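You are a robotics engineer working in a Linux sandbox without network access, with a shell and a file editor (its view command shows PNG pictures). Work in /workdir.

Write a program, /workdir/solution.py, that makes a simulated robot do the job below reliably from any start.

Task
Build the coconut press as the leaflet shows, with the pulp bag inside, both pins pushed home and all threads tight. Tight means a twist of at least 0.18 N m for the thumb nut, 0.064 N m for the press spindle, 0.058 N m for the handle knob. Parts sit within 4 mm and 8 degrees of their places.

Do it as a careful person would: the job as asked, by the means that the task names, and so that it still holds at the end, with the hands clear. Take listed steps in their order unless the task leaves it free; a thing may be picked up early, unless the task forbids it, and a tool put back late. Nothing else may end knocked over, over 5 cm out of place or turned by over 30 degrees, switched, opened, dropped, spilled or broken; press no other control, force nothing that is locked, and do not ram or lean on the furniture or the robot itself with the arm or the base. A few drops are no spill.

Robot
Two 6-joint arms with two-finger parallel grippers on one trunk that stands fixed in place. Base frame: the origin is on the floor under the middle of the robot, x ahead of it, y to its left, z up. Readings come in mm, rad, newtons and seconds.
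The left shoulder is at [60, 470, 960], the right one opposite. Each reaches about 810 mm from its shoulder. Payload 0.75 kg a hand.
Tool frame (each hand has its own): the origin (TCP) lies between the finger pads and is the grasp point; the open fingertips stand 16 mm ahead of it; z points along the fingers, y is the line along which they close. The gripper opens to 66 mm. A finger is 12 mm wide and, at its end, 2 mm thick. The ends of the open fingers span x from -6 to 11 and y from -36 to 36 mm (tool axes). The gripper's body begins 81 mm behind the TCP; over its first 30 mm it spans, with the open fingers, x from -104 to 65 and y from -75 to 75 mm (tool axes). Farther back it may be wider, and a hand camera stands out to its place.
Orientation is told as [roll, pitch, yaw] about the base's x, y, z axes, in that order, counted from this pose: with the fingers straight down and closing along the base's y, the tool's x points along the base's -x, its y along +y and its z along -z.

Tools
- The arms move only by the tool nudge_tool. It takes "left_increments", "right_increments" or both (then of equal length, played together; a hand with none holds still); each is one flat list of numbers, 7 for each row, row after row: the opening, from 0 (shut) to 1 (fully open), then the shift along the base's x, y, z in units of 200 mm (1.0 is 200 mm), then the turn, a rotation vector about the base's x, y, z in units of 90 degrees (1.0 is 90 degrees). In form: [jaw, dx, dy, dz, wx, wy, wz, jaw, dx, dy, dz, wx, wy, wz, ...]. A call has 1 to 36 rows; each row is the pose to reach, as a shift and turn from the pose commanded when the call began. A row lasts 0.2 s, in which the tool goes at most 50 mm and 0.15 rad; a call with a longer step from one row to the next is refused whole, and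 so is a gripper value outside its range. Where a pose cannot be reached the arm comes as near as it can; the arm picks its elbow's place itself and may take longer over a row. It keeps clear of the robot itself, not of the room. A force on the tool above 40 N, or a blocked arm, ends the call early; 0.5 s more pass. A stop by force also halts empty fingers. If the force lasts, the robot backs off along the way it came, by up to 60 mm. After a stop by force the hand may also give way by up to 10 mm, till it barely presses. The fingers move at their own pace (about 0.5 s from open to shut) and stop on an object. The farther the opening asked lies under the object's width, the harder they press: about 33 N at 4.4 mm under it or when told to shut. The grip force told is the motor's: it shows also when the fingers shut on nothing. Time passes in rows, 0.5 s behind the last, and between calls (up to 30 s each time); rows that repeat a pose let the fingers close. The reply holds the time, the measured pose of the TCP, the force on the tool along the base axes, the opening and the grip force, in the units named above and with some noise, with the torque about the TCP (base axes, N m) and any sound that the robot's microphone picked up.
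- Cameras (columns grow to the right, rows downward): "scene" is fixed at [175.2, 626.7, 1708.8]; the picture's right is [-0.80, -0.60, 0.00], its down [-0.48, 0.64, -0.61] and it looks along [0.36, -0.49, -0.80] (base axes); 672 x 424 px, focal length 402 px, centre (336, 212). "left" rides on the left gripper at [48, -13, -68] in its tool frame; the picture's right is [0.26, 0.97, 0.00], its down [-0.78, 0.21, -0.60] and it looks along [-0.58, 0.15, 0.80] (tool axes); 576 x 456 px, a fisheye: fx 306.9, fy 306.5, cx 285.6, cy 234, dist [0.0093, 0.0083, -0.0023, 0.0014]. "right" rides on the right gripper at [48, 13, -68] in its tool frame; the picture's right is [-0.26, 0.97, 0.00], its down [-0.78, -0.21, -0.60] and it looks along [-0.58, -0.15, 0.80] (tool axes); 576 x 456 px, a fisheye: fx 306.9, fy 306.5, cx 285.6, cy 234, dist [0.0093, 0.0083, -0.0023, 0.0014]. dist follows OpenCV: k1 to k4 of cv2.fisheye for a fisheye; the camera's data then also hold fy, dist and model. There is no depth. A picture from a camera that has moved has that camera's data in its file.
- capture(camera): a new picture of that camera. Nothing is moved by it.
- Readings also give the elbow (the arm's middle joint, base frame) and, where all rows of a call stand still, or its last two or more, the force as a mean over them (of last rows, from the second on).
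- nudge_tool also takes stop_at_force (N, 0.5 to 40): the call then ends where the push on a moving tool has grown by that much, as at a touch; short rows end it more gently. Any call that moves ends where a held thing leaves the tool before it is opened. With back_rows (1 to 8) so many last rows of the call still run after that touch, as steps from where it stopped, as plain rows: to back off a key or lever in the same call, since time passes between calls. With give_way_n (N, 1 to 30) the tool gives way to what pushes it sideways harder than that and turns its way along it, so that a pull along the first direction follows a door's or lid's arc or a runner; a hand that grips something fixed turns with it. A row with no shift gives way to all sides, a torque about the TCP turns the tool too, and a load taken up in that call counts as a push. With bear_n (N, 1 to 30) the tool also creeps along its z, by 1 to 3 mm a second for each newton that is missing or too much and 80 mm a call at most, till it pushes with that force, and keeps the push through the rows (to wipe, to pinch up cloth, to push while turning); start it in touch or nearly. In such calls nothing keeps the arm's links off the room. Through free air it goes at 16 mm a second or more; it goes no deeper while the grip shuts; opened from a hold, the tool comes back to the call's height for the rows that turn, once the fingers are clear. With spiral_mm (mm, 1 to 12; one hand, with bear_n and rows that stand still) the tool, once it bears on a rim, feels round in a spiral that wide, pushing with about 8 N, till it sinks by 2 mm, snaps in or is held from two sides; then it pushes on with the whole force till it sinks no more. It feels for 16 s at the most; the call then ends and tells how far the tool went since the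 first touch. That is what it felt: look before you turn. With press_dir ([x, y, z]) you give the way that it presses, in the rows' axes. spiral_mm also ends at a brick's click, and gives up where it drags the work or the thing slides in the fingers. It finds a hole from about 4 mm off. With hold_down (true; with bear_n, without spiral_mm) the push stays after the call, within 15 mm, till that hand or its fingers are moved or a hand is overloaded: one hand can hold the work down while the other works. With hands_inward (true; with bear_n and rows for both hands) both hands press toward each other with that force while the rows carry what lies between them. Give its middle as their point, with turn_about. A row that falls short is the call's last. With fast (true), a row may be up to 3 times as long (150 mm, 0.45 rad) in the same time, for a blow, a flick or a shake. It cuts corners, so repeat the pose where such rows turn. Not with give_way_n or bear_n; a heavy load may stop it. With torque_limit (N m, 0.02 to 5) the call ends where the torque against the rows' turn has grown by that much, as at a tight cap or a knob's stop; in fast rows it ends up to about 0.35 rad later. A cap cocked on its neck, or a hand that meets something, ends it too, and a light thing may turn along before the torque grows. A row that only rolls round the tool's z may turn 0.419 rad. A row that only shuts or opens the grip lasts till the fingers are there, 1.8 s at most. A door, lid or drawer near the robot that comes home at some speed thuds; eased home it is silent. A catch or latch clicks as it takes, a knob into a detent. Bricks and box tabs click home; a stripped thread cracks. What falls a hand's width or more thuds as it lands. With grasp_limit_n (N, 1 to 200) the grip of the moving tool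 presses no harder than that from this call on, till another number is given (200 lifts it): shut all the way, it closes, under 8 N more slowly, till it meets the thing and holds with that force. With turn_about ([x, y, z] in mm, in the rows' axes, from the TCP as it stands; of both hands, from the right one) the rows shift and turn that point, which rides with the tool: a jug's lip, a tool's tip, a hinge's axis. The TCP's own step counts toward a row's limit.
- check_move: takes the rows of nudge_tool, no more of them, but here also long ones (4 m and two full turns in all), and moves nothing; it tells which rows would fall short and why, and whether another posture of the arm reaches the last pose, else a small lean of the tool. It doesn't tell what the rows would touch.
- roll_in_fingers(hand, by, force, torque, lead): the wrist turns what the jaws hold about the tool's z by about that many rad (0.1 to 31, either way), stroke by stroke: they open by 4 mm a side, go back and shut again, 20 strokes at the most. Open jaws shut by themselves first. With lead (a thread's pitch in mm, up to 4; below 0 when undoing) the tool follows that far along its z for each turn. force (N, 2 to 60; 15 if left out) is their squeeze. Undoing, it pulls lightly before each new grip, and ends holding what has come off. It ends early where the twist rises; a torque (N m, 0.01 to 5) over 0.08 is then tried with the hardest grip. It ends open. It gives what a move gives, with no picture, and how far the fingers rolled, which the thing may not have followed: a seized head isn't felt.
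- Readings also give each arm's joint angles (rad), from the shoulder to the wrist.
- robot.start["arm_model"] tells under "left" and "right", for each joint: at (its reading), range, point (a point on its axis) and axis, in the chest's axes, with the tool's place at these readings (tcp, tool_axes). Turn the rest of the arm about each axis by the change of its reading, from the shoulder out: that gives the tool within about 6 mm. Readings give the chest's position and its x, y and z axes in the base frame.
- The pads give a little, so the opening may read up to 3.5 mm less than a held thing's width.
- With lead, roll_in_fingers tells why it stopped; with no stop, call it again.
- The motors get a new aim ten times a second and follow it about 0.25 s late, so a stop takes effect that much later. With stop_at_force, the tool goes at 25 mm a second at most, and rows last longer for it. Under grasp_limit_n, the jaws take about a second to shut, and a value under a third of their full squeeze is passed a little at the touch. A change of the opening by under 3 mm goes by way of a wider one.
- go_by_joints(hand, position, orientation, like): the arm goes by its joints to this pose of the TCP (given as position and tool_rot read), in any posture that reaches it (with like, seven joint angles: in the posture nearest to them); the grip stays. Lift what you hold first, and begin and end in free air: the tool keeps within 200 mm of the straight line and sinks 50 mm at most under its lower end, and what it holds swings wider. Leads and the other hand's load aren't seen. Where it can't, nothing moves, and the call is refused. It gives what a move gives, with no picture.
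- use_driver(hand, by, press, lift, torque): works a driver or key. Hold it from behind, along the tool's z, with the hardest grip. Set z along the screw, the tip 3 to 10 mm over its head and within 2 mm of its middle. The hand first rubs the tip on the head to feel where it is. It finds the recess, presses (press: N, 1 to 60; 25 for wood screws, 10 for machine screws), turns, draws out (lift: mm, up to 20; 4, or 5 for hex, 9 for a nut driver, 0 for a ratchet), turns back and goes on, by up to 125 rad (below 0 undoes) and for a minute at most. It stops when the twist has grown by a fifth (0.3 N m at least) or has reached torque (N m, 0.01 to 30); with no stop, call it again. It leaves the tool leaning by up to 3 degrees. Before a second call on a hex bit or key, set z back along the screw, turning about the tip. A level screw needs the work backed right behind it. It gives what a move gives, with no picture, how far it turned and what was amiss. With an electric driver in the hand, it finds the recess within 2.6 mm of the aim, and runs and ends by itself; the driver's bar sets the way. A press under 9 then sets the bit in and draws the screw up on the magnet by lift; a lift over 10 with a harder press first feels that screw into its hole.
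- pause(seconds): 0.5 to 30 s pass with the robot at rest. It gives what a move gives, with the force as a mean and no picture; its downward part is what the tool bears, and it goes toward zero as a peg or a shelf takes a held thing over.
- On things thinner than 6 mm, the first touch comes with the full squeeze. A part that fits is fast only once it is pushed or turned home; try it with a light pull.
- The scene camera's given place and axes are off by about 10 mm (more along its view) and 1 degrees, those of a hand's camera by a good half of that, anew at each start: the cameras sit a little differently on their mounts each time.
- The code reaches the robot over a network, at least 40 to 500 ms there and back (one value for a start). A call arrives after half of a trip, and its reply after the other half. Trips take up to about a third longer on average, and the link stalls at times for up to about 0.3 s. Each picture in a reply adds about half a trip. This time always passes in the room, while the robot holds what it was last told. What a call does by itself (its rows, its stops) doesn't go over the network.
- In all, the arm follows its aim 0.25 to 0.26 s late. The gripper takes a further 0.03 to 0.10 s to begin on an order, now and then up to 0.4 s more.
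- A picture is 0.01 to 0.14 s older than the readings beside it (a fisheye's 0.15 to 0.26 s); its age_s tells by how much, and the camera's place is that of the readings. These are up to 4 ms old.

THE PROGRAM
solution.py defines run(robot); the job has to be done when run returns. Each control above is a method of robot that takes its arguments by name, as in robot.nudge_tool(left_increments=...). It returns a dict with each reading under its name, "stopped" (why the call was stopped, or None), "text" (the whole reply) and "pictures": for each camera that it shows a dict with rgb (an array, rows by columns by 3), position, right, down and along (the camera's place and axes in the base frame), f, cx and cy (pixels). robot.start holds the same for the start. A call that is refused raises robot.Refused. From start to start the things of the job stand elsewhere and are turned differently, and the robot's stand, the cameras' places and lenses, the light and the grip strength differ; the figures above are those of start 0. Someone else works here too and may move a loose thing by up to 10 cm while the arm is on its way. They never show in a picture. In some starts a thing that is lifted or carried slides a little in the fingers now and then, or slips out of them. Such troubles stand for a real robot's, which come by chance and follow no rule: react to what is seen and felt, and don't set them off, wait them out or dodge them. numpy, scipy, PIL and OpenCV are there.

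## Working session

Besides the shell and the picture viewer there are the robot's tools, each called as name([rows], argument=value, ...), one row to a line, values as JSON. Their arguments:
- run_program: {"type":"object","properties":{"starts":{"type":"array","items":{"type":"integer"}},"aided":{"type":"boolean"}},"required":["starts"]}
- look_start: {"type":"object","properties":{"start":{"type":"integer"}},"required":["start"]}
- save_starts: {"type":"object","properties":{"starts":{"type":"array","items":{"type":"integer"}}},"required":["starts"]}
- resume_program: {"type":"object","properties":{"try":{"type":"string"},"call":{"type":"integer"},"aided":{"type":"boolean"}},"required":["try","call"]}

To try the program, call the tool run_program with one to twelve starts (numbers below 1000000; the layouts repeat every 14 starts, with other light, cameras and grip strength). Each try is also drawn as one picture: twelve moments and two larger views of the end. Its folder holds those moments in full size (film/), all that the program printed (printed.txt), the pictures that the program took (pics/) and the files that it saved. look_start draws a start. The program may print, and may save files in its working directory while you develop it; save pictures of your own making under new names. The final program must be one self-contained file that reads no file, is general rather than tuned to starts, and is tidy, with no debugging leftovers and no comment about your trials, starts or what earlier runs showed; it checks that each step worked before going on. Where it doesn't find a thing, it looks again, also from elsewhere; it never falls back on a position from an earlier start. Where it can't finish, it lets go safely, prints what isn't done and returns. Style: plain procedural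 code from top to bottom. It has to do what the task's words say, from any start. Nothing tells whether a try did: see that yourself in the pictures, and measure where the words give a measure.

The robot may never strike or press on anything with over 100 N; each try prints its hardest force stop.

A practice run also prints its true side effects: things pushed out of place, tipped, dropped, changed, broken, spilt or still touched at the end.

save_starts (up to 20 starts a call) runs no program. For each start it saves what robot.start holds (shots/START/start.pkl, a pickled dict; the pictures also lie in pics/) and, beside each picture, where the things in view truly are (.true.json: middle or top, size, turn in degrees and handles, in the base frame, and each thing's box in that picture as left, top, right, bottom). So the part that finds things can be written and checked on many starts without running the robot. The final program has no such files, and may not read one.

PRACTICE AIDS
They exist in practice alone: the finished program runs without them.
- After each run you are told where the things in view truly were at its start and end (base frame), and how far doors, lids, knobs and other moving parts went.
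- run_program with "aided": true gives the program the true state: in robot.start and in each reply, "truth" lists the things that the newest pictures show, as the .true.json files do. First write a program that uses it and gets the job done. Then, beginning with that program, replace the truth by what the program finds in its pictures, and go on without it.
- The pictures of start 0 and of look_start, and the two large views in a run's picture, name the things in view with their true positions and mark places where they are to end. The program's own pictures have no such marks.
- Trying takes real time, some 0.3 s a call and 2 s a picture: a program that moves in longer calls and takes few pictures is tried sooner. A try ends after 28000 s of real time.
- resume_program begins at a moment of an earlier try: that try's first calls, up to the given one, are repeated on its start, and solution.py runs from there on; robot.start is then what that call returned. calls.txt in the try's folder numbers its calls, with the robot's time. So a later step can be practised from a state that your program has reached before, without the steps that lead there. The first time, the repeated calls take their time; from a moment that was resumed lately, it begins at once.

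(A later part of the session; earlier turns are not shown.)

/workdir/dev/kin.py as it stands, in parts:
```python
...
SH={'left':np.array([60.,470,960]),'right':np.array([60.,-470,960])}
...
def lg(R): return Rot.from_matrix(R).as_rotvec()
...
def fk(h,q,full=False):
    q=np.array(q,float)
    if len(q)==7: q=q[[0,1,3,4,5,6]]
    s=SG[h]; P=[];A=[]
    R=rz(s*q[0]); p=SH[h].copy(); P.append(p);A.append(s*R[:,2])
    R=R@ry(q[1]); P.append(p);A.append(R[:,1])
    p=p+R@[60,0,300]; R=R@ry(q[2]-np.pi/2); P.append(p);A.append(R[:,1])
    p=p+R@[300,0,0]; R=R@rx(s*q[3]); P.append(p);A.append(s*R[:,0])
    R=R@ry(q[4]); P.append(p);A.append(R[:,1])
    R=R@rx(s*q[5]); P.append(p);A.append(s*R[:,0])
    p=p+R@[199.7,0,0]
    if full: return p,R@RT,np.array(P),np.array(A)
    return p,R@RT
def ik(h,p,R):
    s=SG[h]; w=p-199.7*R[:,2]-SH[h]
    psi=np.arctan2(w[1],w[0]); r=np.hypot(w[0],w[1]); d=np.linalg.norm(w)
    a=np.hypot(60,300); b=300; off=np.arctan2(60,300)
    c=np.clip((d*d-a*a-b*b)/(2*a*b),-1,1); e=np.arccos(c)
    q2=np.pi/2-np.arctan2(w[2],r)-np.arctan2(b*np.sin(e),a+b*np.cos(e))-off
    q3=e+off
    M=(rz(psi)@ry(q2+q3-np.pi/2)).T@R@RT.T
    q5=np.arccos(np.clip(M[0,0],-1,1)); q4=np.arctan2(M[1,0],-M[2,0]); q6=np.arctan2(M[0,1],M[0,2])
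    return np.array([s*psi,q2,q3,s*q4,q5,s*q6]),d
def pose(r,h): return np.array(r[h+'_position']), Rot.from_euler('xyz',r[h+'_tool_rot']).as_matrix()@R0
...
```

View /workdir/pics/a.png

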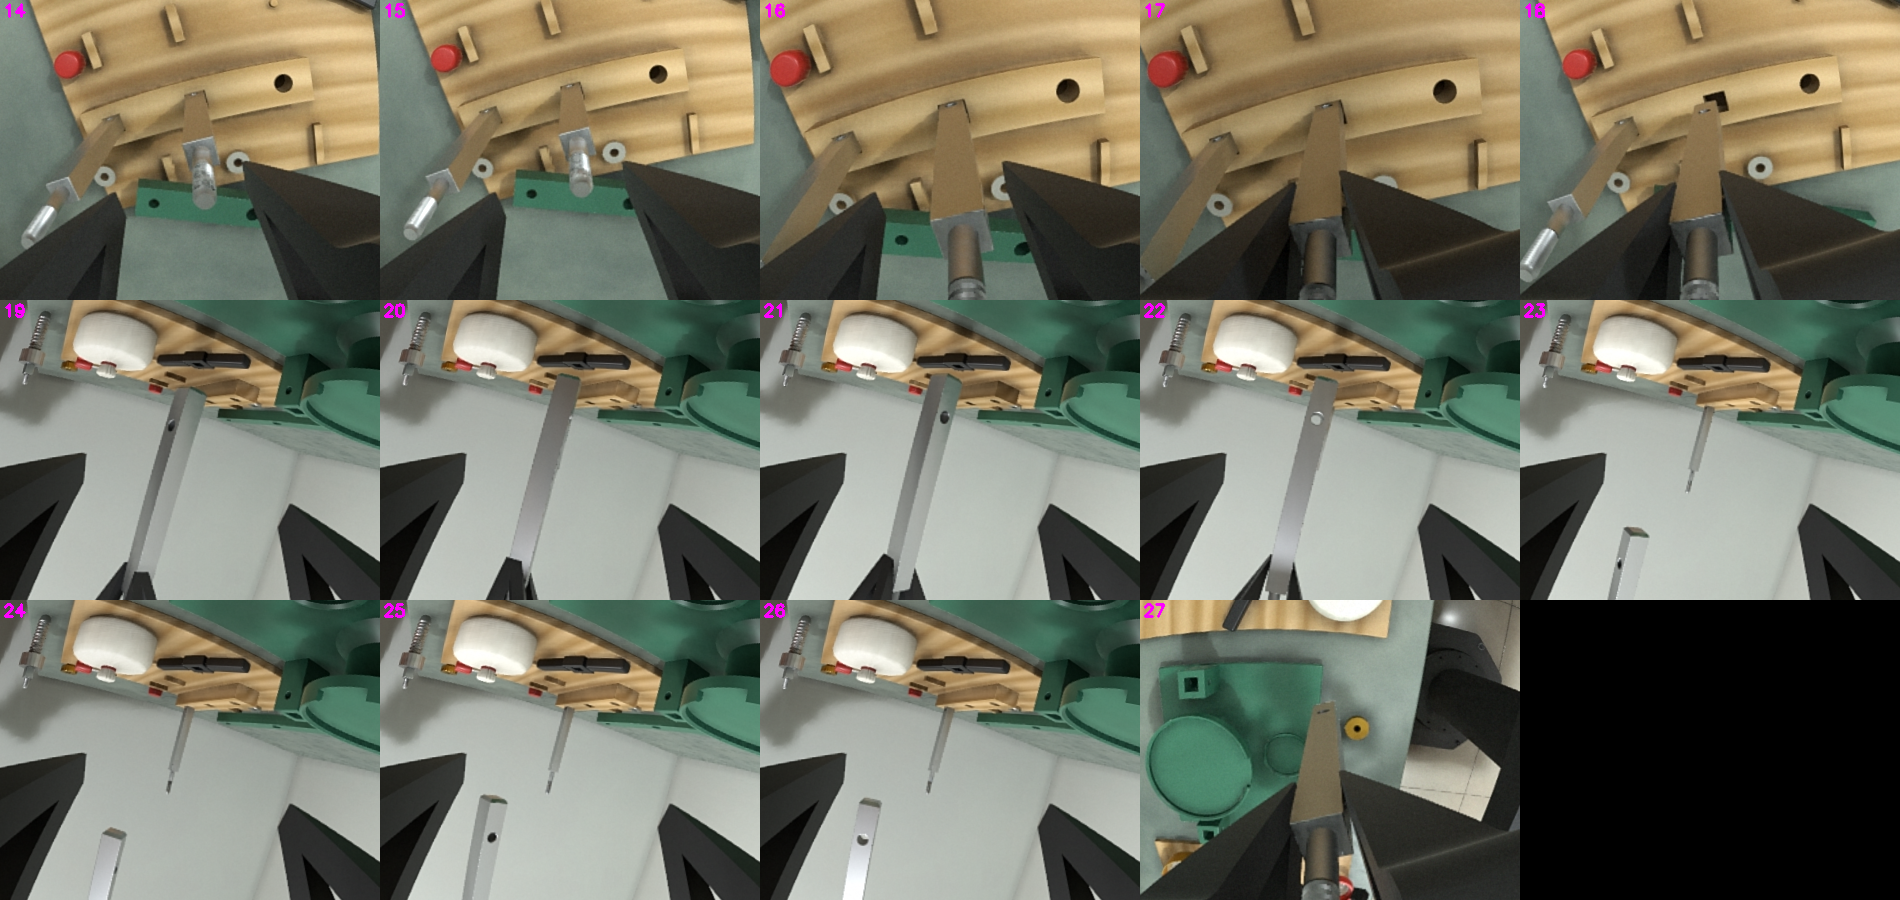

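```bash
cd /workdir/dev; cat > fr1.py <<'E'
from kin import *
import pickle,sys
np.set_printoptions(precision=1,suppress=True,linewidth=220)
M=pickle.load(open(sys.argv[1],'rb'))
pq={};pm={}
for h,C,r in M:
    qc=ik(h,*C)[0];qm=ik(h,*pose(r,h))[0]
    if h in pq: print(h[0],'%5.1f'%r['t'],'dcmd',((qc-pq[h])*1e3).round(0),'err',(qm-qc)*1e3,'F',np.array(r[h+'_contact_force']))
    pq[h]=qc;pm[h]=qm
E
python3 fr1.py ../runs/007_start13/moves.pkl
```

```text
l   5.7 dcmd [-671. -728. 1421.    2. -705. -606.] err [  4.9  29.  -10.3  -3.6   8.    4.4] F [11.6 -5.7 -0.9]
l   7.7 dcmd [ 40.  48.  49. -46. -47. -45.] err [-1.   2.2 -6.3 -0.9  6.4  8.9] F [ 1.9 -0.2  7.1]
l   9.4 dcmd [0. 0. 0. 0. 0. 0.] err [-0.3  2.9 -4.9 -1.   4.3  7.8] F [0.6 0.7 6.5]
l  11.5 dcmd [-40. -48. -49.  46.  47.  45.] err [ 7.6 25.5 14.  -4.9 -3.9  2.9] F [  0.4  -0.4 -10. ]
l  13.4 dcmd [ 49.  40. -47.  42.  49. -45.] err [-1.3 -8.8 18.6 -5.2 -9.   4.1] F [-9.1  4.  -1.6]
l  15.4 dcmd [-49. -40.  47. -42. -49.  45.] err [ 2.5 27.  -4.9  3.5  6.7 -5.8] F [12.2 -4.8 -0.2]
l  17.4 dcmd [-41. -47. -46. -46. -44. -50.] err [ 3.2 25.2  9.3 -1.9  9.1  3.5] F [ 4.  -0.3 -4.5]
l  19.4 dcmd [41. 47. 46. 46. 44. 50.] err [-3.7 -2.2 -0.2 -1.6 -1.4 -7. ] F [-1.4  1.7  3.8]
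l  21.1 dcmd [0. 0. 0. 0. 0. 0.] err [-3.8 -1.5  0.3 -0.8 -0.7 -7.6] F [-2.4  1.4  2.6]
l  23.1 dcmd [ 47.  44. -41.  47.  45.  43.] err [ 1.6 -0.7 13.9 -4.2 -8.   6. ] F [-10.1   5.7  -2.2]
l  25.1 dcmd [-47. -44.  41. -47. -45. -43.] err [ 8.8 26.6 -1.7 -1.4  3.3 10.2] F [12.  -4.7 -2.1]
l  27.1 dcmd [-44. -46.  43.  46. -43.  44.] err [ 6.5 26.9 -1.4 -4.1  3.4  4.4] F [ 9.8 -2.9 -2.7]
l  29.2 dcmd [ 44.  46. -43. -46.  43. -44.] err [-0.1 -3.4 14.7  1.3 -8.4  5.9] F [-9.7  3.  -2.2]
l  31.2 dcmd [-41.  48. -48. -42.  49.  41.] err [ 6.2 -3.7 15.  -1.  -6.1  1. ] F [-9.5  1.  -3. ]
l  32.9 dcmd [0. 0. 0. 0. 0. 0.] err [ 6.4 -4.3 14.3 -1.8 -6.7  1.6] F [-8.1  1.4 -1.9]
l  34.9 dcmd [ 41. -48.  48.  42. -49. -41.] err [-4.  28.8 -5.  -3.4  9.3  4.4] F [11.8 -2.4 -0.8]
l  36.9 dcmd [ 48. -42.  41. -44.  42. -41.] err [-6.9 23.9 -1.6  3.5 -6.   0.8] F [12.  -3.5 -3.3]
l  38.9 dcmd [-48.  42. -41.  44. -42.  41.] err [ 1.9 -1.  11.2 -5.9  8.6  0.8] F [-9.7  3.   1.1]
l  40.8 dcmd [ 42.  49.  44. -41.  46.  49.] err [-5.6 -0.9 -2.1  2.9 -7.5 -8.3] F [ 1.1 -0.1  3.3]
l  42.8 dcmd [-42. -49. -44.  41. -46. -49.] err [-3.  26.3 12.  -0.3  2.2 -2.4] F [ 3.3  0.4 -6.5]
l  44.6 dcmd [0. 0. 0. 0. 0. 0.] err [-1.3 24.3 10.3 -1.4  3.1  1. ] F [ 3.  -0.7 -6.6]
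l  46.6 dcmd [-44. -46. -50.  49. -45. -48.] err [ 2.1 26.9 13.4 -0.9  6.1 -0. ] F [-0.1 -0.1 -6.8]
l  48.5 dcmd [ 44.  46.  50. -49.  45.  48.] err [-2.1 -7.5  1.2  1.2 -5.7 -4.1] F [0.9 1.1 4.9]
l  50.5 dcmd [-44. -47. -47.  49. -41.  47.] err [ 0.2 28.2 10.2 -0.9  6.1 -9.4] F [ 3.8 -2.6 -5.8]
l  52.5 dcmd [ 44.  47.  47. -49.  41. -47.] err [-4.3 -2.1 -3.5  2.1  1.7  0.3] F [-0.1  1.5  3.9]
r  55.0 dcmd [ -113.   132.   759.     1.  -899. -1023.] err [ 6.1  3.2 -5.   0.7  9.4  9.7] F [0.6 1.5 5.6]
r  57.1 dcmd [ 49.  50.  50.  41.  50. -49.] err [ 0.9 -1.1  1.1 -0.  -5.3  0.8] F [-0.7  0.2  3.6]
r  58.8 dcmd [0. 0. 0. 0. 0. 0.] err [ 1.7 -0.6  2.  -0.8 -4.9  2.2] F [0.  0.4 3.2]
r  60.8 dcmd [-49. -50. -50. -41. -50.  49.] err [ 0.  27.5 11.5  0.8  5.9 -2.2] F [ 0.  -0.4 -6. ]
r  62.8 dcmd [-48.  49. -43. -45. -44. -49.] err [ 1.   0.3 14.1  5.9  1.2 -0.2] F [-8.3 -4.1  2.1]
r  64.8 dcmd [ 48. -49.  43.  45.  44.  49.] err [-5.3 29.8  1.9 -2.1 -7.7 -8.8] F [ 9.5  4.7 -5.1]
r  66.8 dcmd [ 40. -47.  40.  48. -45.  49.] err [-4.  29.1 -1.6 -2.1  5.1 -2.8] F [ 9.8  5.8 -4.4]
r  68.8 dcmd [-40.  47. -40. -48.  45. -49.] err [ 2.8  1.2 11.   0.6 -4.5  2.4] F [-7.7 -4.6  1.5]
r  70.5 dcmd [0. 0. 0. 0. 0. 0.] err [ 2.9  0.7 10.8  0.2 -6.1  2.7] F [-7.4 -3.4  0.6]
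r  72.5 dcmd [-43. -44. -50.  46.  43. -42.] err [ 1.2 30.2 13.1 -2.9 -4.7  2.6] F [-0.3  0.  -7.3]
r  74.5 dcmd [ 43.  44.  50. -46. -43.  42.] err [-2.  -3.5  4.6  0.  -1.1  2. ] F [2.2 0.3 5.3]
r  76.5 dcmd [-43.  46. -46. -48. -46. -43.] err [ 6.6  0.5 11.5 -1.4  5.1 10.9] F [-8.3 -3.7  2.4]
r  78.4 dcmd [ 43. -46.  46.  48.  46.  43.] err [-2.7 30.7  0.6  0.6 -3.5 -3. ] F [ 9.2  4.9 -6.5]
r  80.4 dcmd [-50. -44. -46.  46.  48.  41.] err [-1.1 30.9  8.9  1.8 -0.2 -7.5] F [ 0.8  0.7 -7.5]
r  82.1 dcmd [0. 0. 0. 0. 0. 0.] err [-1.6 30.1  7.8  2.5 -0.3 -6.5] F [ 0.   1.  -6.9]
r  84.1 dcmd [ 50.  44.  46. -46. -48. -41.] err [-4.1  4.  -4.3  0.3  5.7  5.7] F [1.3 0.2 4.7]
r  86.1 dcmd [ 48. -44. -48.  40.  44. -41.] err [-3.4 29.2 11.1 -1.3 -2.2  1.7] F [-0.1 -1.6 -7.1]
r  88.2 dcmd [-48.  44.  48. -40. -44.  41.] err [ 2.2  3.6 -1.6  1.1  1.5 -1.6] F [-0.8  0.3  3.9]
r  90.3 dcmd [-49.  41.  49. -41.  44.  44.] err [ 2.1  3.6  0.1  2.6 -3.3 -1.3] F [-1.6 -0.1  2.5]
r  92.2 dcmd [ 49. -41. -49.  41. -44. -44.] err [-2.3 30.4  8.5 -3.7  4.6  9.4] F [ 2.5  0.4 -5.9]
r  94.0 dcmd [0. 0. 0. 0. 0. 0.] err [-1.  29.3  8.3 -5.4  3.5  9.9] F [ 2.2  1.5 -5.9]
r  96.0 dcmd [-43. -43. -49.  49.  45.  43.] err [ 4.3 29.6  8.9 -5.  -0.9 -0.2] F [-0.6  0.3 -7.3]
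r  98.0 dcmd [ 43.  43.  49. -49. -45. -43.] err [-2.   0.7  0.9  2.4  2.3  6.4] F [2.1 1.1 5.3]
r 100.0 dcmd [ 49.  48.  47. -50. -49. -47.] err [-5.6  2.8 -4.4  4.4  5.6  0.9] F [1.4 0.  6. ]
r 102.0 dcmd [-49. -48. -47.  50.  49.  47.] err [ 1.7 31.1  9.6 -1.2 -3.7 -3.3] F [-0.1  0.7 -8.6]
r 104.8 dcmd [ 115.  569. -980.   -0.   61.   -0.] err [-1.9  2.2 17.3  4.8 -1.9 -3.9] F [-13.2 -10.9  -0.3]
r 106.8 dcmd [ 47.  47.  42. -44.  49. -46.] err [-1.6  7.1  0.9  0.9 -0.9  5.8] F [2.1 1.7 3.3]
r 108.5 dcmd [0. 0. 0. 0. 0. 0.] err [-1.3  8.2  0.8 -0.1 -0.1  6.4] F [0.7 0.8 3.7]
r 110.5 dcmd [-47. -47. -42.  44. -49.  46.] err [ 1.8 48.5 11.9 -0.2  2.9 -9.8] F [ 2.1  3.  -6.2]
r 112.5 dcmd [ 45.  41.  50. -46.  40.  48.] err [-3.5  8.2  2.8  2.7  0.1 -4.3] F [-2.8 -2.1  3.4]
r 114.5 dcmd [-45. -41. -50.  46. -40. -48.] err [ 4.4 48.3 11.5  0.1  0.5  0.5] F [ 3.5  3.8 -4.7]
r 116.5 dcmd [ 42.  47.  42.  46.  46. -50.] err [-1.7  5.3  0.7 -3.9 -1.5  2.1] F [1.1 0.5 3.9]
r 118.5 dcmd [-42. -47. -42. -46. -46.  50.] err [ 2.5 46.  13.9  2.7  2.9 -4. ] F [-0.4  0.7 -5.7]
r 120.2 dcmd [0. 0. 0. 0. 0. 0.] err [ 2.4 43.4 15.5  1.7  0.4 -3.2] F [ 1.6  0.8 -5.7]
r 122.2 dcmd [-42. -44.  41. -47.  41.  44.] err [ 2.4 49.5 -2.   3.1 -3.8 -6.4] F [14.4 10.7 -3.5]
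r 124.3 dcmd [ 42.  44. -41.  47. -41. -44.] err [-2.4  7.3 11.  -2.9  3.8  3.5] F [-10.1  -8.1   1.8]
r 126.2 dcmd [ 48.  49. -41. -41.  41.  49.] err [-2.4  9.  10.3  1.2  0.4 -1.4] F [-12.6 -12.4   0.4]
r 128.2 dcmd [-48. -49.  41.  41. -41. -49.] err [ 3.8 49.2  0.2 -4.6  6.7  7.1] F [14.  11.8 -3. ]
r 130.3 dcmd [ 47.  43.  47. -45. -45. -48.] err [-2.6  5.2  7.5 -0.1 -3.1  7.7] F [-4.1 -4.8  3.1]
r 132.1 dcmd [0. 0. 0. 0. 0. 0.] err [-2.5  6.5  6.   0.5 -0.7  6.1] F [-4.3 -4.3  2.5]
r 134.0 dcmd [-47. -43. -47.  45.  45.  48.] err [ 3.1 48.5 11.2 -1.8 -0.1  0.5] F [ 4.1  3.3 -6.3]
r 136.0 dcmd [-48. -45. -50.  42. -50. -48.] err [ 4.5 48.8 13.6 -5.5  5.6  2.4] F [ 1.9  1.7 -5.7]
r 138.1 dcmd [ 48.  45.  50. -42.  50.  48.] err [-3.   4.4  3.1  4.1 -4.1 -3.9] F [0.8 0.7 2.8]
r 140.1 dcmd [ 47. -49.  41.  48. -44.  43.] err [-1.  49.3 -2.4 -7.   7.5 -1.6] F [15.  13.  -3.1]
r 142.1 dcmd [-47.  49. -41. -48.  44. -43.] err [ 2.8  7.1 11.2  4.5 -2.6 -1. ] F [-13.3  -9.6   1. ]
r 143.8 dcmd [0. 0. 0. 0. 0. 0.] err [ 2.4  7.8  9.5  4.7 -1.6 -1.4] F [-10.6  -8.4   0.6]
r 145.8 dcmd [ 44.  49. -41.  47. -48. -48.] err [-1.   5.8 14.7 -7.3  3.4  6.3] F [-8.9 -9.2  2.3]
r 147.8 dcmd [-44. -49.  41. -47.  48.  48.] err [ 0.7 47.3  1.1  6.8 -2.7 -8.4] F [14.1 12.4 -5.3]
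r 149.7 dcmd [ 44. -44.  45.  41.  44. -40.] err [-3.4 47.1  1.1 -3.5 -1.4  3.6] F [10.8  8.5 -4.4]
r 151.7 dcmd [-44.  44. -45. -41. -44.  40.] err [ 2.7 11.8  3.8  4.5 12.7 -3.3] F [-12.1  -9.4   1.7]
r 153.7 dcmd [-108. -354.  352.    0. -522.   -0.] err [ 2.1 45.5  1.1 -3.8  4.1  4.4] F [13.6  8.6 -1.4]
r 155.7 dcmd [-47.  48. -50.  48. -44. -50.] err [ 3.8  6.1  8.6 -3.2 14.9  5. ] F [-12.   -5.    1.3]
r 157.5 dcmd [0. 0. 0. 0. 0. 0.] err [ 4.1  6.3  8.1 -7.3 12.6  9.8] F [-10.2  -4.4   1.2]
r 159.5 dcmd [ 47. -48.  50. -48.  44.  50.] err [-2.6 46.3 -0.  -3.  -6.3  2.3] F [12.7  6.  -1.8]
r 161.4 dcmd [ 49.  45. -49.  47.  43.  48.] err [-2.9  5.1 14.1 -0.4  0.3  1.8] F [-9.8 -7.  -1.6]
r 163.4 dcmd [-49. -45.  49. -47. -43. -48.] err [ -0.1  43.2   1.9   4.9   6.4 -10.5] F [ 9.7  5.9 -1.9]
r 165.4 dcmd [ 41.  45.  44. -44. -46. -41.] err [ -0.4   3.8   3.5 -12.9   2.4  16.3] F [2.4 1.3 3.8]
r 167.3 dcmd [-41. -45. -44.  44.  46.  41.] err [ 4.1 45.2  7.8 -5.7  5.4  3.4] F [ 0.1  0.3 -6.9]
r 169.1 dcmd [0. 0. 0. 0. 0. 0.] err [ 2.  44.8  5.4 -4.6  7.4  2.7] F [ 0.5  2.  -7.2]
r 171.1 dcmd [-49.  46. -40.  47. -46.  48.] err [  0.6   4.3  14.3  12.1   5.2 -15.1] F [-12.9  -6.1   0.2]
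r 173.0 dcmd [ 49. -46.  40. -47.  46. -48.] err [-4.2 43.4  4.   9.9 -6.7 -6.7] F [13.1  7.7 -2.5]
r 175.0 dcmd [ 44.  42. -44.  48.  44.  46.] err [ 0.1  3.7 15.9 -8.2 -1.1  9.7] F [-11.7  -7.9  -1.9]
r 177.0 dcmd [-44. -42.  44. -48. -44. -46.] err [ 3.5 45.6 -3.7 -5.9  9.6  3.2] F [11.   7.4 -2. ]
r 179.0 dcmd [ 42. -49. -46.  45. -49. -41.] err [-0.8 40.  14.6 -7.1  3.   5. ] F [ 7.3  3.8 -3.3]
r 180.9 dcmd [0. 0. 0. 0. 0. 0.] err [-0.9 39.4 12.9 -2.6  3.4  0.5] F [ 7.4  4.5 -3.3]
r 182.9 dcmd [-42.  49.  46. -45.  49.  41.] err [-0.2  5.5  4.3  9.1 -0.5 -9.8] F [-2.7  0.1  2.1]
r 184.9 dcmd [-47.  44. -43. -49.  42. -45.] err [3.2 6.6 8.3 0.9 3.2 0.6] F [-11.6  -6.9  -1.8]
r 186.9 dcmd [ 47. -44.  43.  49. -42.  45.] err [-3.5 44.6 -4.1 -2.3  9.2 -0.1] F [14.4  8.3 -1. ]
r 188.8 dcmd [ 48. -46.  42. -46.  40.  47.] err [-4.2 41.6  3.   7.4 -7.8 -9.9] F [13.2  7.5 -1.9]
r 190.8 dcmd [-48.  46. -42.  46. -40. -47.] err [ 2.5  7.8 10.5 -1.1 11.4 -0.3] F [-10.7  -6.2   0. ]
r 192.6 dcmd [0. 0. 0. 0. 0. 0.] err [ 3.2  8.1  9.3 -8.7 10.7  8.3] F [-11.   -5.2  -0.7]
r 194.6 dcmd [-41.  42.  46.  44.  50.  49.] err [  0.3   1.5  11.1   7.   -6.2 -12.3] F [1.6 1.4 5.2]
r 196.6 dcmd [ 41. -42. -46. -44. -50. -49.] err [ -4.4  41.9  13.3   7.1   3.1 -10.5] F [ 4.8  2.6 -5.4]
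r 198.6 dcmd [-41. -43. -47.  49.  43.  42.] err [ 4.5 41.1 13.4 -3.1  0.4 -2.5] F [ 6.   3.7 -3.4]
r 200.7 dcmd [ 41.  43.  47. -49. -43. -42.] err [-3.9  4.8  2.2  3.8  2.   1.2] F [ 2.1 -0.2  4.1]
```

```bash
cd /workdir/dev; cat > fr2.py <<'E'
from kin import *
import pickle,sys
np.set_printoptions(precision=1,suppress=True,linewidth=220)
M=pickle.load(open(sys.argv[1],'rb'))
prev={}
for h,C,r in M:
    qc=ik(h,*C)[0];P=pose(r,h);qm=ik(h,*P)[0];qj=np.array(r[h+'_joint angles'])[[0,1,3,4,5,6]]
    if h in prev:
        if np.abs(qc-prev[h][0]).max()<1e-6: print('  pause',P[0]-prev[h][1][0],lg(P[1]@prev[h][1][1].T)*1e3,(qj-prev[h][2])*1e3)
        elif r['t']<40 or 104<r['t']<150: print(h[0],np.sign(qc-prev[h][0]).astype(int),'errj',(qj-qc)*1e3,'qm-qj',(qm-qj)*1e3,fk(h,qj)[0]-P[0])
    prev[h]=qc,P,qj
E
python3 fr2.py ../runs/007_start13/moves.pkl; python3 -c "
import pickle
M=pickle.load(open('/workdir/runs/007_start13/moves.pkl','rb'));print(M[5][2])"
```

```text
l [-1 -1  1  1 -1 -1] errj [  4.2  30.5 -12.6  -2.    9.5   3.9] qm-qj [ 0.6 -1.5  2.3 -1.6 -1.5  0.5] [ 0.4 -0.2  0.2]
l [ 1  1  1 -1 -1 -1] errj [-1.   3.4 -8.8  1.1  7.8  5.4] qm-qj [-0.1 -1.2  2.4 -2.  -1.4  3.5] [ 0.4 -0.5  0.3]
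  pause [-0.2 -0.1 -0.5] [-0.  0. -2.] [ 0.  0.  3.  0. -3.  0.]
l [-1 -1 -1  1  1  1] errj [ 7.2 27.5 12.4 -5.  -2.5  1.9] qm-qj [ 0.4 -2.   1.6  0.1 -1.4  0.9] [ 0.2  0.1 -0.1]
l [ 1  1 -1  1  1 -1] errj [-0.4 -5.8 15.7 -4.8 -6.1  3.3] qm-qj [-0.9 -3.   3.  -0.4 -2.9  0.8] [ 0.2 -0.4 -0. ]
l [-1 -1  1 -1 -1  1] errj [ 2.2 28.5 -7.6  3.   7.5 -9.1] qm-qj [ 0.3 -1.6  2.7  0.5 -0.9  3.2] [ 0.7 -0.1  0.3]
l [-1 -1 -1 -1 -1 -1] errj [ 3.4 27.2  7.8 -0.8  9.4  2.9] qm-qj [-0.2 -2.   1.4 -1.  -0.3  0.6] [ 0.3 -0.3 -0.2]
l [1 1 1 1 1 1] errj [-4.8 -0.5 -1.6 -0.   0.5 -9.1] qm-qj [ 1.1 -1.7  1.4 -1.6 -1.9  2. ] [ 0.   0.  -0.1]
  pause [-0.4  0.  -0.3] [-0.1  2.  -0. ] [0. 0. 0. 0. 0. 0.]
l [ 1  1 -1  1  1  1] errj [ 2.3  0.6 11.7 -3.2 -5.7  3.8] qm-qj [-0.7 -1.3  2.2 -0.9 -2.3  2.2] [ 0.1 -0.4  0.2]
l [-1 -1  1 -1 -1 -1] errj [ 7.2 28.5 -5.6 -0.   6.5  6.9] qm-qj [ 1.6 -1.9  3.9 -1.4 -3.2  3.3] [ 0.7 -0.   0.5]
l [-1 -1  1  1 -1  1] errj [ 5.8 27.2 -2.8 -1.9  3.9  1. ] qm-qj [ 0.7 -0.3  1.4 -2.2 -0.5  3.4] [ 0.4 -0.3  0.3]
l [ 1  1 -1 -1  1 -1] errj [ 0.2 -2.5 13.4  2.  -7.5  4.9] qm-qj [-0.3 -0.9  1.3 -0.7 -1.   1. ] [ 0.2 -0.3  0.1]
l [-1  1 -1 -1  1  1] errj [ 7.  -3.8 13.2 -1.6 -6.2 -0.7] qm-qj [-0.8  0.1  1.7  0.7  0.1  1.6] [ 0.6 -0.3  0.4]
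  pause [0.4 0.  0.3] [ 0.2 -2.   0. ] [ 0.  2. -2.  0.  2.  0.]
l [ 1 -1  1  1 -1 -1] errj [-2.8 28.5 -5.6 -3.   9.5  4.9] qm-qj [-1.2  0.2  0.6 -0.4 -0.3 -0.5] [ 0.1 -0.4  0.2]
l [ 1 -1  1 -1  1 -1] errj [-6.8 25.8 -4.1  4.  -4.5 -1.2] qm-qj [-0.1 -1.9  2.5 -0.5 -1.6  2. ] [ 0.4 -0.3  0.2]
l [-1  1 -1  1 -1  1] errj [ 2.2 -0.5 10.4 -5.   9.5 -0.1] qm-qj [-0.3 -0.5  0.9 -0.9 -0.9  0.9] [ 0.  -0.2  0.1]
  pause [ 0.5 -0.4  0.9] [ 0.2 -3.   1. ] [ 0. -3.  0.  0.  0.  0.]
  pause [-0.5 -0.2 -0.3] [-1.7  1.1 -0. ] [0. 0. 0. 0. 2. 0.]
  pause [0.4 0.2 0.2] [ 1. -2.  0.] [ 0.  2. -2.  0.  0.  0.]
  pause [0.5 0.2 0.5] [ 1.4 -1.4 -2. ] [ 0. -2. -2.  0.  0.  0.]
  pause [0.3 0.4 0.4] [ 0.3 -2.8  2.1] [ 0. -1. -2.  0.  0. -2.]
r [ 1  1 -1 -1  1 -1] errj [-2.4  3.5 15.9  3.  -1.9 -3.9] qm-qj [ 0.5 -1.3  1.4  1.8  0.   0. ] [ 0.6 -0.3 -0.3]
r [ 1  1  1 -1  1 -1] errj [-1.1 10.3 -2.7 -0.   1.   5.7] qm-qj [-0.5 -3.2  3.6  0.9 -1.9  0.1] [ 0.2  0.3 -0.7]
  pause [-0.2 -0.2 -0.6] [-1.8  0.8 -0. ] [0. 0. 2. 0. 0. 0.]
r [-1 -1 -1  1 -1  1] errj [  1.6  50.5  10.9   0.    3.1 -10.9] qm-qj [ 0.1 -2.   1.  -0.2 -0.2  1.1] [ 0.1 -0.  -0.8]
r [ 1  1  1 -1  1  1] errj [-3.6  9.6  1.1  1.7  2.  -5.7] qm-qj [ 0.2 -1.4  1.7  1.  -1.9  1.3] [ 0.2 -0.2 -0.3]
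r [-1 -1 -1  1 -1 -1] errj [ 3.6 50.5  8.9 -2.   3.1  0.1] qm-qj [ 0.7 -2.2  2.5  2.1 -2.6  0.5] [ 0.5 -0.6 -0.6]
r [ 1  1  1  1  1 -1] errj [-2.3  6.7 -3.  -5.8  1.   2.7] qm-qj [ 0.6 -1.5  3.7  1.9 -2.5 -0.6] [ 0.8 -0.2  0.2]
r [-1 -1 -1 -1 -1  1] errj [ 3.6 46.5 12.9  2.   3.1 -4.9] qm-qj [-1.1 -0.5  1.   0.7 -0.1  1. ] [-0.2  0.5  0. ]
  pause [0.4 0.  1.1] [ 1.6 -3.2 -0.5] [-2.  0. -2.  0.  0.  0.]
r [-1 -1  1 -1  1  1] errj [ 3.4 50.4 -3.7  2.3 -4.8 -6.9] qm-qj [-1.  -0.9  1.7  0.9  1.   0.4] [0.3 0.7 0.1]
r [ 1  1 -1  1 -1 -1] errj [-2.4  8.5  7.9 -3.   7.1  2.1] qm-qj [ 0.  -1.2  3.1  0.1 -3.3  1.5] [0.1 0.1 0.2]
r [ 1  1 -1 -1  1  1] errj [-2.   9.3  8.2  0.7  1.4 -1.6] qm-qj [-0.3 -0.4  2.1  0.4 -1.   0.2] [0.2 0.3 0.4]
r [-1 -1  1  1 -1 -1] errj [ 3.6 52.5 -1.1 -3.   9.1  5.1] qm-qj [ 0.2 -3.3  1.3 -1.6 -2.4  2. ] [-0.4 -0.2 -1.6]
r [ 1  1  1 -1 -1 -1] errj [-1.1  7.3  1.8 -0.4 -0.9  8. ] qm-qj [-1.4 -2.1  5.7  0.3 -2.2 -0.3] [0.3 1.3 0.6]
  pause [-0.2  0.  -0.4] [-1.4  1.7  1.3] [0. 2. 0. 0. 2. 0.]
r [-1 -1 -1  1  1  1] errj [ 3.6 50.5  8.9 -2.   2.1  2.1] qm-qj [-0.5 -1.9  2.2  0.2 -2.2 -1.6] [-0.2  0.2 -0.5]
r [-1 -1 -1  1 -1 -1] errj [ 4.7 51.4  9.8 -6.8  7.7  3.1] qm-qj [-0.2 -2.6  3.8  1.3 -2.1 -0.7] [ 0.4  0.2 -0.4]
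r [ 1  1  1 -1  1  1] errj [-3.4  6.5 -1.1  3.   0.1 -4.9] qm-qj [ 0.4 -2.1  4.2  1.1 -4.2  1.1] [ 0.4 -0.2 -0.1]
r [ 1 -1  1  1 -1  1] errj [-0.9 50.6 -3.7 -4.3  8.9 -3.2] qm-qj [-0.1 -1.3  1.3 -2.7 -1.4  1.6] [-0.3  0.3 -0.4]
r [-1  1 -1 -1  1 -1] errj [ 3.6 10.5  7.9  5.   0.1 -1.9] qm-qj [-0.8 -3.4  3.2 -0.5 -2.6  1. ] [-0.3  0.5 -1.1]
  pause [0.3 0.  0.1] [0. 0. 0.] [ 0.  0. -2.  0.  0.  0.]
r [ 1  1 -1  1 -1 -1] errj [-0.6  8.7  9.8 -9.1  5.9  6.1] qm-qj [-0.3 -2.8  4.9  1.8 -2.5  0.2] [ 0.5  0.4 -0.2]
r [-1 -1  1 -1  1  1] errj [ -0.4  48.5   0.9   7.   -1.9 -10.9] qm-qj [ 1.1 -1.2  0.1 -0.2 -0.8  2.5] [ 0.2 -0.6 -0.7]
r [ 1 -1  1  1  1 -1] errj [-4.  47.6  0.5 -3.1 -1.   2.1] qm-qj [ 0.6 -0.6  0.6 -0.3 -0.4  1.5] [ 0.2 -0.2 -0.2]
  pause [0.4 0.1 0.4] [ 1.1 -2.2 -1.5] [-2.  1. -1.  0.  0.  0.]
  pause [ 0.9 -0.8  1. ] [ 0.9 -0.5 -2. ] [-2.  0. -1.  0.  2.  0.]
  pause [0.1 0.3 1.1] [ 1.6 -1.4  1.2] [ 0. -2.  0.  0.  0.  0.]
  pause [0.4 0.1 0.4] [ 0.2 -1.7 -2.4] [ 0.  0. -2.  0.  0.  0.]
{'stopped': None, 'text': "t: 11.5\nleft_position: [293.9, 400.7, 890.3]\nleft_tool_rot: [0.016, 0.032, 0.058]\nleft_contact_force: [0.4, -0.4, -10.0]\nleft_moment: [-0.02, -0.4, -0.04]\nleft_width: 66.0\nleft_gripper_force: 0.0\nleft_joint angles: [0.291, -0.169, 0.0, 2.367, -0.005, 0.981, 0.351]\nleft_elbow: [67.9, 468.0, 1266.0]\nright_position: [334.4, -250.6, 1104.6]\nright_tool_rot: [-0.01, 0.014, 0.0]\nright_contact_force: [-3.5, -3.5, -3.3]\nright_moment: [0.09, -0.14, -0.04]\nright_width: 66.0\nright_gripper_force: 0.1\nright_joint angles: [0.674, -0.005, 0.0, 1.429, 0.0, 1.735, 0.672]\nright_elbow: [105.0, -434.0, 1260.0]\nleft joints allow a turn about the tool's z of: [3.316, -2.618]\nchest position: [-0.1, 0.0, 959.8]\nchest axes: [[1.0, 0.0, 0.0], [0.0, 1.0, 0.0],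 [0.0, 0.0, 1.0]]", 't': 11.5, 'left_position': [293.9, 400.7, 890.3], 'left_tool_rot': [0.016, 0.032, 0.058], 'left_contact_force': [0.4, -0.4, -10.0], 'left_moment': [-0.02, -0.4, -0.04], 'left_width': 66.0, 'left_gripper_force': 0.0, 'left_joint angles': [0.291, -0.169, 0.0, 2.367, -0.005, 0.981, 0.351], 'left_elbow': [67.9, 468.0, 1266.0], 'right_position': [334.4, -250.6, 1104.6], 'right_tool_rot': [-0.01, 0.014, 0.0], 'right_contact_force': [-3.5, -3.5, -3.3], 'right_moment': [0.09, -0.14, -0.04], 'right_width': 66.0, 'right_gripper_force': 0.1, 'right_joint angles': [0.674, -0.005, 0.0, 1.429, 0.0, 1.735, 0.672], 'right_elbow': [105.0, -434.0, 1260.0], "left joints allow a turn about the tool's z of": [3.316, -2.618], 'chest position': [-0.1, 0.0, 959.8], 'chest axes': [[1.0, 0.0, 0.0], [0.0, 1.0, 0.0], [0.0, 0.0, 1.0]], 'truth': [{'name': 'press base', 'centre': [519.0, -39.0, 775.0], 'size': [224.0, 198.0, 71.0], 'yaw': 0.0, 'tilt': 0, 'foot_top_z': [740.0, 811.0]}, {'name': 'square column', 'centre': [526.0, -342.0, 839.0], 'size': [14.0, 14.0, 179.0], 'yaw': -90.0, 'tilt': 0, 'foot_top_z': [750.0, 929.0]}, {'name': 'locking pin', 'centre': [351.0, -312.0, 766.0], 'size': [16.0, 16.0, 61.0], 'yaw': -90.0, 'tilt': 90, 'foot_top_z': [758.0, 774.0]}, {'name': 'square column', 'centre': [526.0, -412.0, 839.0], 'size': [14.0, 14.0, 179.0], 'yaw': -90.0, 'tilt': 0, 'foot_top_z': [750.0, 929.0]}, {'name': 'locking pin', 'centre': [351.0, -368.0, 766.0], 'size': [16.0, 16.0, 61.0], 'yaw': -90.0, 'tilt': 90, 'foot_top_z': [758.0, 774.0]}, {'name': 'thick washer', 'centre': [450.0, -584.0, 743.0], 'size': [21.0, 22.0, 6.0], 'yaw': 170.0, 'tilt': 0, 'foot_top_z': [740.0, 746.0]}, {'name': 'milk cup', 'centre': [306.0, 266.0, 766.0], 'size': [53.0, 54.0, 32.0], 'yaw': -83.0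, 'tilt': 0, 'foot_top_z': [750.0, 782.0]}, {'name': 'little sieve', 'centre': [310.0, 71.0, 752.0], 'size': [56.0, 56.0, 25.0], 'yaw': 44.0, 'tilt': 0, 'foot_top_z': [740.0, 765.0]}, {'name': 'spouted pan', 'centre': [554.0, 371.0, 759.0], 'size': [116.0, 144.0, 18.0], 'yaw': 103.0, 'tilt': 0, 'foot_top_z': [750.0, 768.0]}, {'name': 'drain dish', 'centre': [554.0, 194.0, 763.0], 'size': [105.0, 105.0, 26.0], 'yaw': -90.0, 'tilt': 0, 'foot_top_z': [750.0, 776.0]}, {'name': 'perforated barrel', 'centre': [428.0, 188.0, 785.0], 'size': [93.0, 94.0, 70.0], 'yaw': -90.0, 'tilt': 0, 'foot_top_z': [750.0, 820.0]}, {'name': 'pulp bag', 'centre': [348.0, -224.0, 777.0], 'size': [79.0, 79.0, 55.0], 'yaw': -90.0, 'tilt': 0, 'foot_top_z': [750.0, 805.0]}, {'name': 'pressure disc', 'centre': [298.0, 368.0, 770.0], 'size': [82.0, 84.0, 40.0], 'yaw': 150.0, 'tilt': 0, 'foot_top_z': [750.0, 790.0]}, {'name': 'cross bar', 'centre': [672.0, -274.0, 749.0], 'size': [222.0, 30.0, 18.0], 'yaw': 104.0, 'tilt': 0, 'foot_top_z': [740.0, 758.0]}, {'name': 'turning handle', 'centre': [602.0, -459.0, 754.0], 'size': [120.0, 24.0, 12.0], 'yaw': 7.0, 'tilt': 25, 'foot_top_z': [738.0, 769.0]}, {'name': 'thumb nut', 'centre': [305.0, -54.0, 747.0], 'size': [27.0, 28.0, 14.0], 'yaw': -119.0, 'tilt': 0, 'foot_top_z': [740.0, 754.0]}]}
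```

```bash
cd /workdir/dev; sed -i 's/\[60,0,300\]/[59.55,0,300]/; s/np.hypot(60,300); b=300; off=np.arctan2(60,300)/np.hypot(59.55,300); b=300; off=np.arctan2(59.55,300)/' kin.py
cat > fr3.py <<'E'
from kin import *
import pickle,sys,glob
np.set_printoptions(precision=2,suppress=True,linewidth=220)
rows=[]
for f in glob.glob('../runs/00[4-7]*/moves.pkl'):
    for h,C,r in pickle.load(open(f,'rb')):
        if f.endswith('007_start5/moves.pkl') and r['t']>20: continue
        rows.append((ik(h,*pose(r,h))[1],np.linalg.norm(r[h+'_contact_force']),bool(r['stopped'])))
rows=np.array(rows);print(len(rows))
for a in list(range(300,540,40))+list(range(540,610,5)):
    m=(rows[:,0]>=a)&(rows[:,0]<a+(40 if a<540 else 5))
    if m.any(): print(a,m.sum(),np.sort(rows[m,1])[-4:],rows[m,2].sum())
M=pickle.load(open('../runs/007_start13/moves.pkl','rb'))
print([(r['t'],r['right_position'],r['right_contact_force']) for h,C,r in M[1:26:3]])
print([(r['t'],r['left_position'],r['left_contact_force']) for h,C,r in M[26:100:8]])
P=np.array([r['left_position']+r['left_tool_rot']+r['left_joint angles'] for h,C,r in M[70:]]);print(P.std(0)*([1]*3+[1e3]*10))
# stiffness: joint torque from the wrench reading against joint error
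A=[];B=[];G=[]
for h,C,r in M[2:]:
    qc=ik(h,*C)[0];qm=ik(h,*pose(r,h))[0];p,R,P,Ax=fk(h,qm,True)
    F=np.array(r[h+'_contact_force']);Mo=np.array(r[h+'_moment'])
    tau=(np.cross(Ax,(p-P)/1e3)@F)+Ax@Mo;A.append(qm-qc);B.append(tau)
    G.append([[np.cross(Ax[j],(X-P[j])/1e3)@[0,0,-9.81]*(j<k) for X,k in((P[2],2),(P[3],3),(p,6),(P[3]+100*R[:,0],6))] for j in range(6)])
A,B,G=map(np.array,(A,B,G))
for j in range(6):
    X=np.c_[B[:,j],G[:,j]];c=np.linalg.lstsq(X,A[:,j]*1e3,rcond=1e-6)[0];print(j,c,'res',(A[:,j]*1e3-X@c).std(),'tau',np.abs(B[:,j]).mean())
E
python3 fr3.py
```

```text
565
300 34 [12.82 13.32 13.57 14.66] 0.0
340 33 [12.76 13.36 13.37 14.39] 0.0
380 68 [14.24 14.3  15.03 15.64] 5.0
420 74 [16.61 17.02 17.22 17.96] 0.0
460 65 [16.65 17.77 18.42 18.91] 0.0
500 71 [26.19 28.2  28.34 34.16] 1.0
540 2 [ 7.3  15.38] 0.0
545 24 [22.58 24.78 27.29 29.62] 0.0
550 6 [ 6.87  6.99 13.13 19.97] 0.0
555 8 [17.86 18.   21.52 25.08] 0.0
560 17 [22.94 23.89 24.18 25.45] 0.0
565 14 [25.35 26.23 26.26 26.75] 0.0
570 15 [21.39 23.98 24.28 25.26] 0.0
575 16 [15.75 19.97 21.45 24.88] 0.0
580 14 [21.64 21.83 25.12 30.8 ] 0.0
585 24 [25.92 27.48 29.69 30.61] 0.0
590 36 [29.59 30.52 30.85 31.02] 0.0
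595 6 [18.06 24.04 29.19 31.11] 0.0
600 4 [12.27 12.45 16.5  17.48] 0.0
605 4 [ 7.17  7.79 14.67 15.68] 0.0
[(2.5, [333.8, -251.4, 1103.9], [-8.2, -6.8, -6.7]), (9.4, [334.3, -250.7, 1104.5], [-4.9, -4.9, -3.7]), (15.4, [334.6, -250.5, 1104.6], [-4.1, -2.8, -2.2]), (21.1, [334.7, -250.3, 1104.5], [-2.7, -2.4, -1.0]), (27.1, [334.8, -250.2, 1104.3], [-2.7, -2.1, -0.3]), (32.9, [334.9, -250.5, 1104.1], [-2.5, -1.3, 0.2]), (38.9, [334.9, -250.4, 1103.9], [-1.6, -1.2, -0.3]), (44.6, [335.0, -250.3, 1103.7], [-0.7, -1.4, 0.1]), (50.5, [335.1, -250.3, 1103.5], [-1.8, -0.5, -0.6])]
[(52.5, [301.2, 400.4, 901.4], [-0.1, 1.5, 3.9]), (68.8, [298.8, 400.9, 899.2], [-2.3, 1.3, 2.3]), (84.1, [298.6, 400.8, 898.6], [-1.7, 0.8, 1.8]), (100.0, [298.2, 400.9, 898.4], [-1.7, 0.5, 0.5]), (116.5, [298.1, 400.9, 898.1], [-0.7, -0.1, 0.9]), (132.1, [298.2, 401.1, 897.9], [-1.6, -0.2, 0.9]), (147.8, [298.2, 401.1, 897.7], [-0.7, 0.1, 1.1]), (163.4, [298.1, 401.1, 897.6], [-0.1, 0.5, 0.7]), (179.0, [298.1, 401.1, 897.6], [0.2, -0.3, 0.7]), (194.6, [298.1, 401.1, 897.5], [-0.1, -0.8, 0.8])]
[0.04 0.   0.09 0.   0.   0.66 0.   0.36 0.   0.   0.   0.   0.  ]
0 [4.82 0.   0.   0.   0.  ] res 2.7835442723921044 tau 0.29079309999999986
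1 [  7.17  10.27  10.49  10.7  -28.04] res 12.904146649528618 tau 1.4098524848400549
2 [ 2.03 -0.    1.6   0.93 -0.69] res 3.8617986894612506 tau 2.2771423132484667
3 [ 5.51  0.    0.   15.1   0.29] res 4.088338781851167 tau 0.1154305071151164
4 [ 0.23 -0.    0.    2.4  -0.11] res 5.192461464272891 tau 1.1736851244054538
5 [23.44  0.    0.   -0.    0.99] res 5.736951385909815 tau 0.05542858131149129
```

```bash
cd /workdir/dev; cat > fr4.py <<'E'
from kin import *
import pickle,sys,glob
np.set_printoptions(precision=2,suppress=True,linewidth=220)
for f in sorted(glob.glob('../runs/00[5-7]*/moves.pkl')):
  if f.endswith('007_start5/moves.pkl'): continue
  for hh in SH:
    A=[];S=[];G=[];prev={}
    for h,C,r in pickle.load(open(f,'rb')):
        if r['stopped']: break
        if h!=hh: continue
        qc=ik(h,*C)[0];qm,d=ik(h,*pose(r,h));p,R,P,Ax=fk(h,qm,True)
        if h in prev and d<595:
            A.append(qm-qc);S.append(np.sign(qc-prev[h])*(np.abs(qc-prev[h])>0.039))
            G.append([[np.cross(Ax[j],(X-P[j])/1e3)@[0,0,-1]*(j<k) for X,k in((P[2],2),(P[3],3),(p,6))] for j in range(6)])
        prev[h]=qc
    if len(A)<15: continue
    A,S,G=map(np.array,(A,S,G));out=f[8:19]+hh[0]
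    for j in range(6):
        m=S[:,j]!=0
        if j==1: g=G[:,j]@[.35,.45,.2];X=np.c_[g,-S[:,j],-S[:,j]*g]
        elif j in(2,4): g=G[:,j]@[0,.6,.4];X=np.c_[g,-S[:,j]]
        else: X=-S[:,j:j+1]
        c=np.linalg.lstsq(X[m],A[m,j]*1e3,rcond=1e-6)[0];out+=' | %s %.1f'%(c.round(1),(A[m,j]*1e3-X[m]@c).std())
    print(out)
E
python3 fr4.py
```

```text
005_start0/r | [2.] 6.1 | [27.8 14.   1. ] 14.7 | [5.6 0.8] 23.0 | [0.] nan | [908.2  -0.6] 24.8 | [2.6] 7.2
005_start1/r | [2.7] 4.2 | [36.2 16.  -8. ] 16.9 | [-20.8   0.6] 30.1 | [0.] nan | [1030.8   -1.9] 29.4 | [1.9] 7.1
005_start13l | [3.2] 8.0 | [ 32.9  23.  -32. ] 18.8 | [-58.8  -5.8] 32.3 | [0.] nan | [884.6   7.2] 31.1 | [4.1] 11.2
005_start13r | [1.5] 6.5 | [ 24.8  20.2 -14. ] 13.5 | [14.   0.9] 23.7 | [0.] nan | [900.5  -4.4] 25.5 | [1.] 10.2
005_start3/r | [5.] 3.9 | [ 51.9  23.2 -20.2] 17.7 | [-31.5  -5.6] 28.7 | [0.] nan | [1123.4   -6.3] 27.9 | [2.6] 6.1
005_start5/r | [3.1] 5.3 | [ 41.7  18.9 -13.7] 17.5 | [-31.6  -7.7] 28.3 | [0.] nan | [1220.3   -3.5] 27.5 | [1.8] 8.1
005_start8/r | [2.5] 5.5 | [38.9 15.7 -3.1] 13.6 | [-3.4 -1.6] 22.8 | [0.] nan | [952.6  -3.1] 22.5 | [3.1] 7.4
006_start5/l | [4.] 2.0 | [19.2 -4.8 84.2] 7.9 | [12.1  9.9] 15.3 | [0.] nan | [-7178.      1.3] 9.1 | [0.1] 10.5
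006_start5/r | [-0.5] 6.7 | [-15.4   1.6  64.4] 15.4 | [65.6  6.7] 11.0 | [0.] nan | [-969.5    4.8] 10.3 | [-9.7] 7.5
007_start13l | [3.3] 3.0 | [ 73.   -6.5 129.3] 2.3 | [20.1  8.2] 2.9 | [2.] 1.9 | [165.    5.6] 2.7 | [2.8] 4.5
007_start13r | [2.6] 1.7 | [63.6  5.9 34.6] 1.8 | [21.6  5.3] 3.0 | [2.2] 4.2 | [41.3  3.6] 3.3 | [3.2] 5.3
007_start3/r | [2.8] 0.0 | [ 60.5  49.9 -60.5] 0.0 | [24.8 12. ] 1.9 | [2.8] 0.8 | [20.5  6.5] 0.6 | [4.9] 2.7
numpy/_core/_methods.py:222: RuntimeWarning: Degrees of freedom <= 0 for slice
  ret = _var(a, axis=axis, dtype=dtype, out=out, ddof=ddof,
numpy/_core/_methods.py:180: RuntimeWarning: invalid value encountered in divide
  arrmean = um.true_divide(arrmean, div, out=arrmean,
numpy/_core/_methods.py:214: RuntimeWarning: invalid value encountered in scalar divide
  ret = ret.dtype.type(ret / rcount)
```

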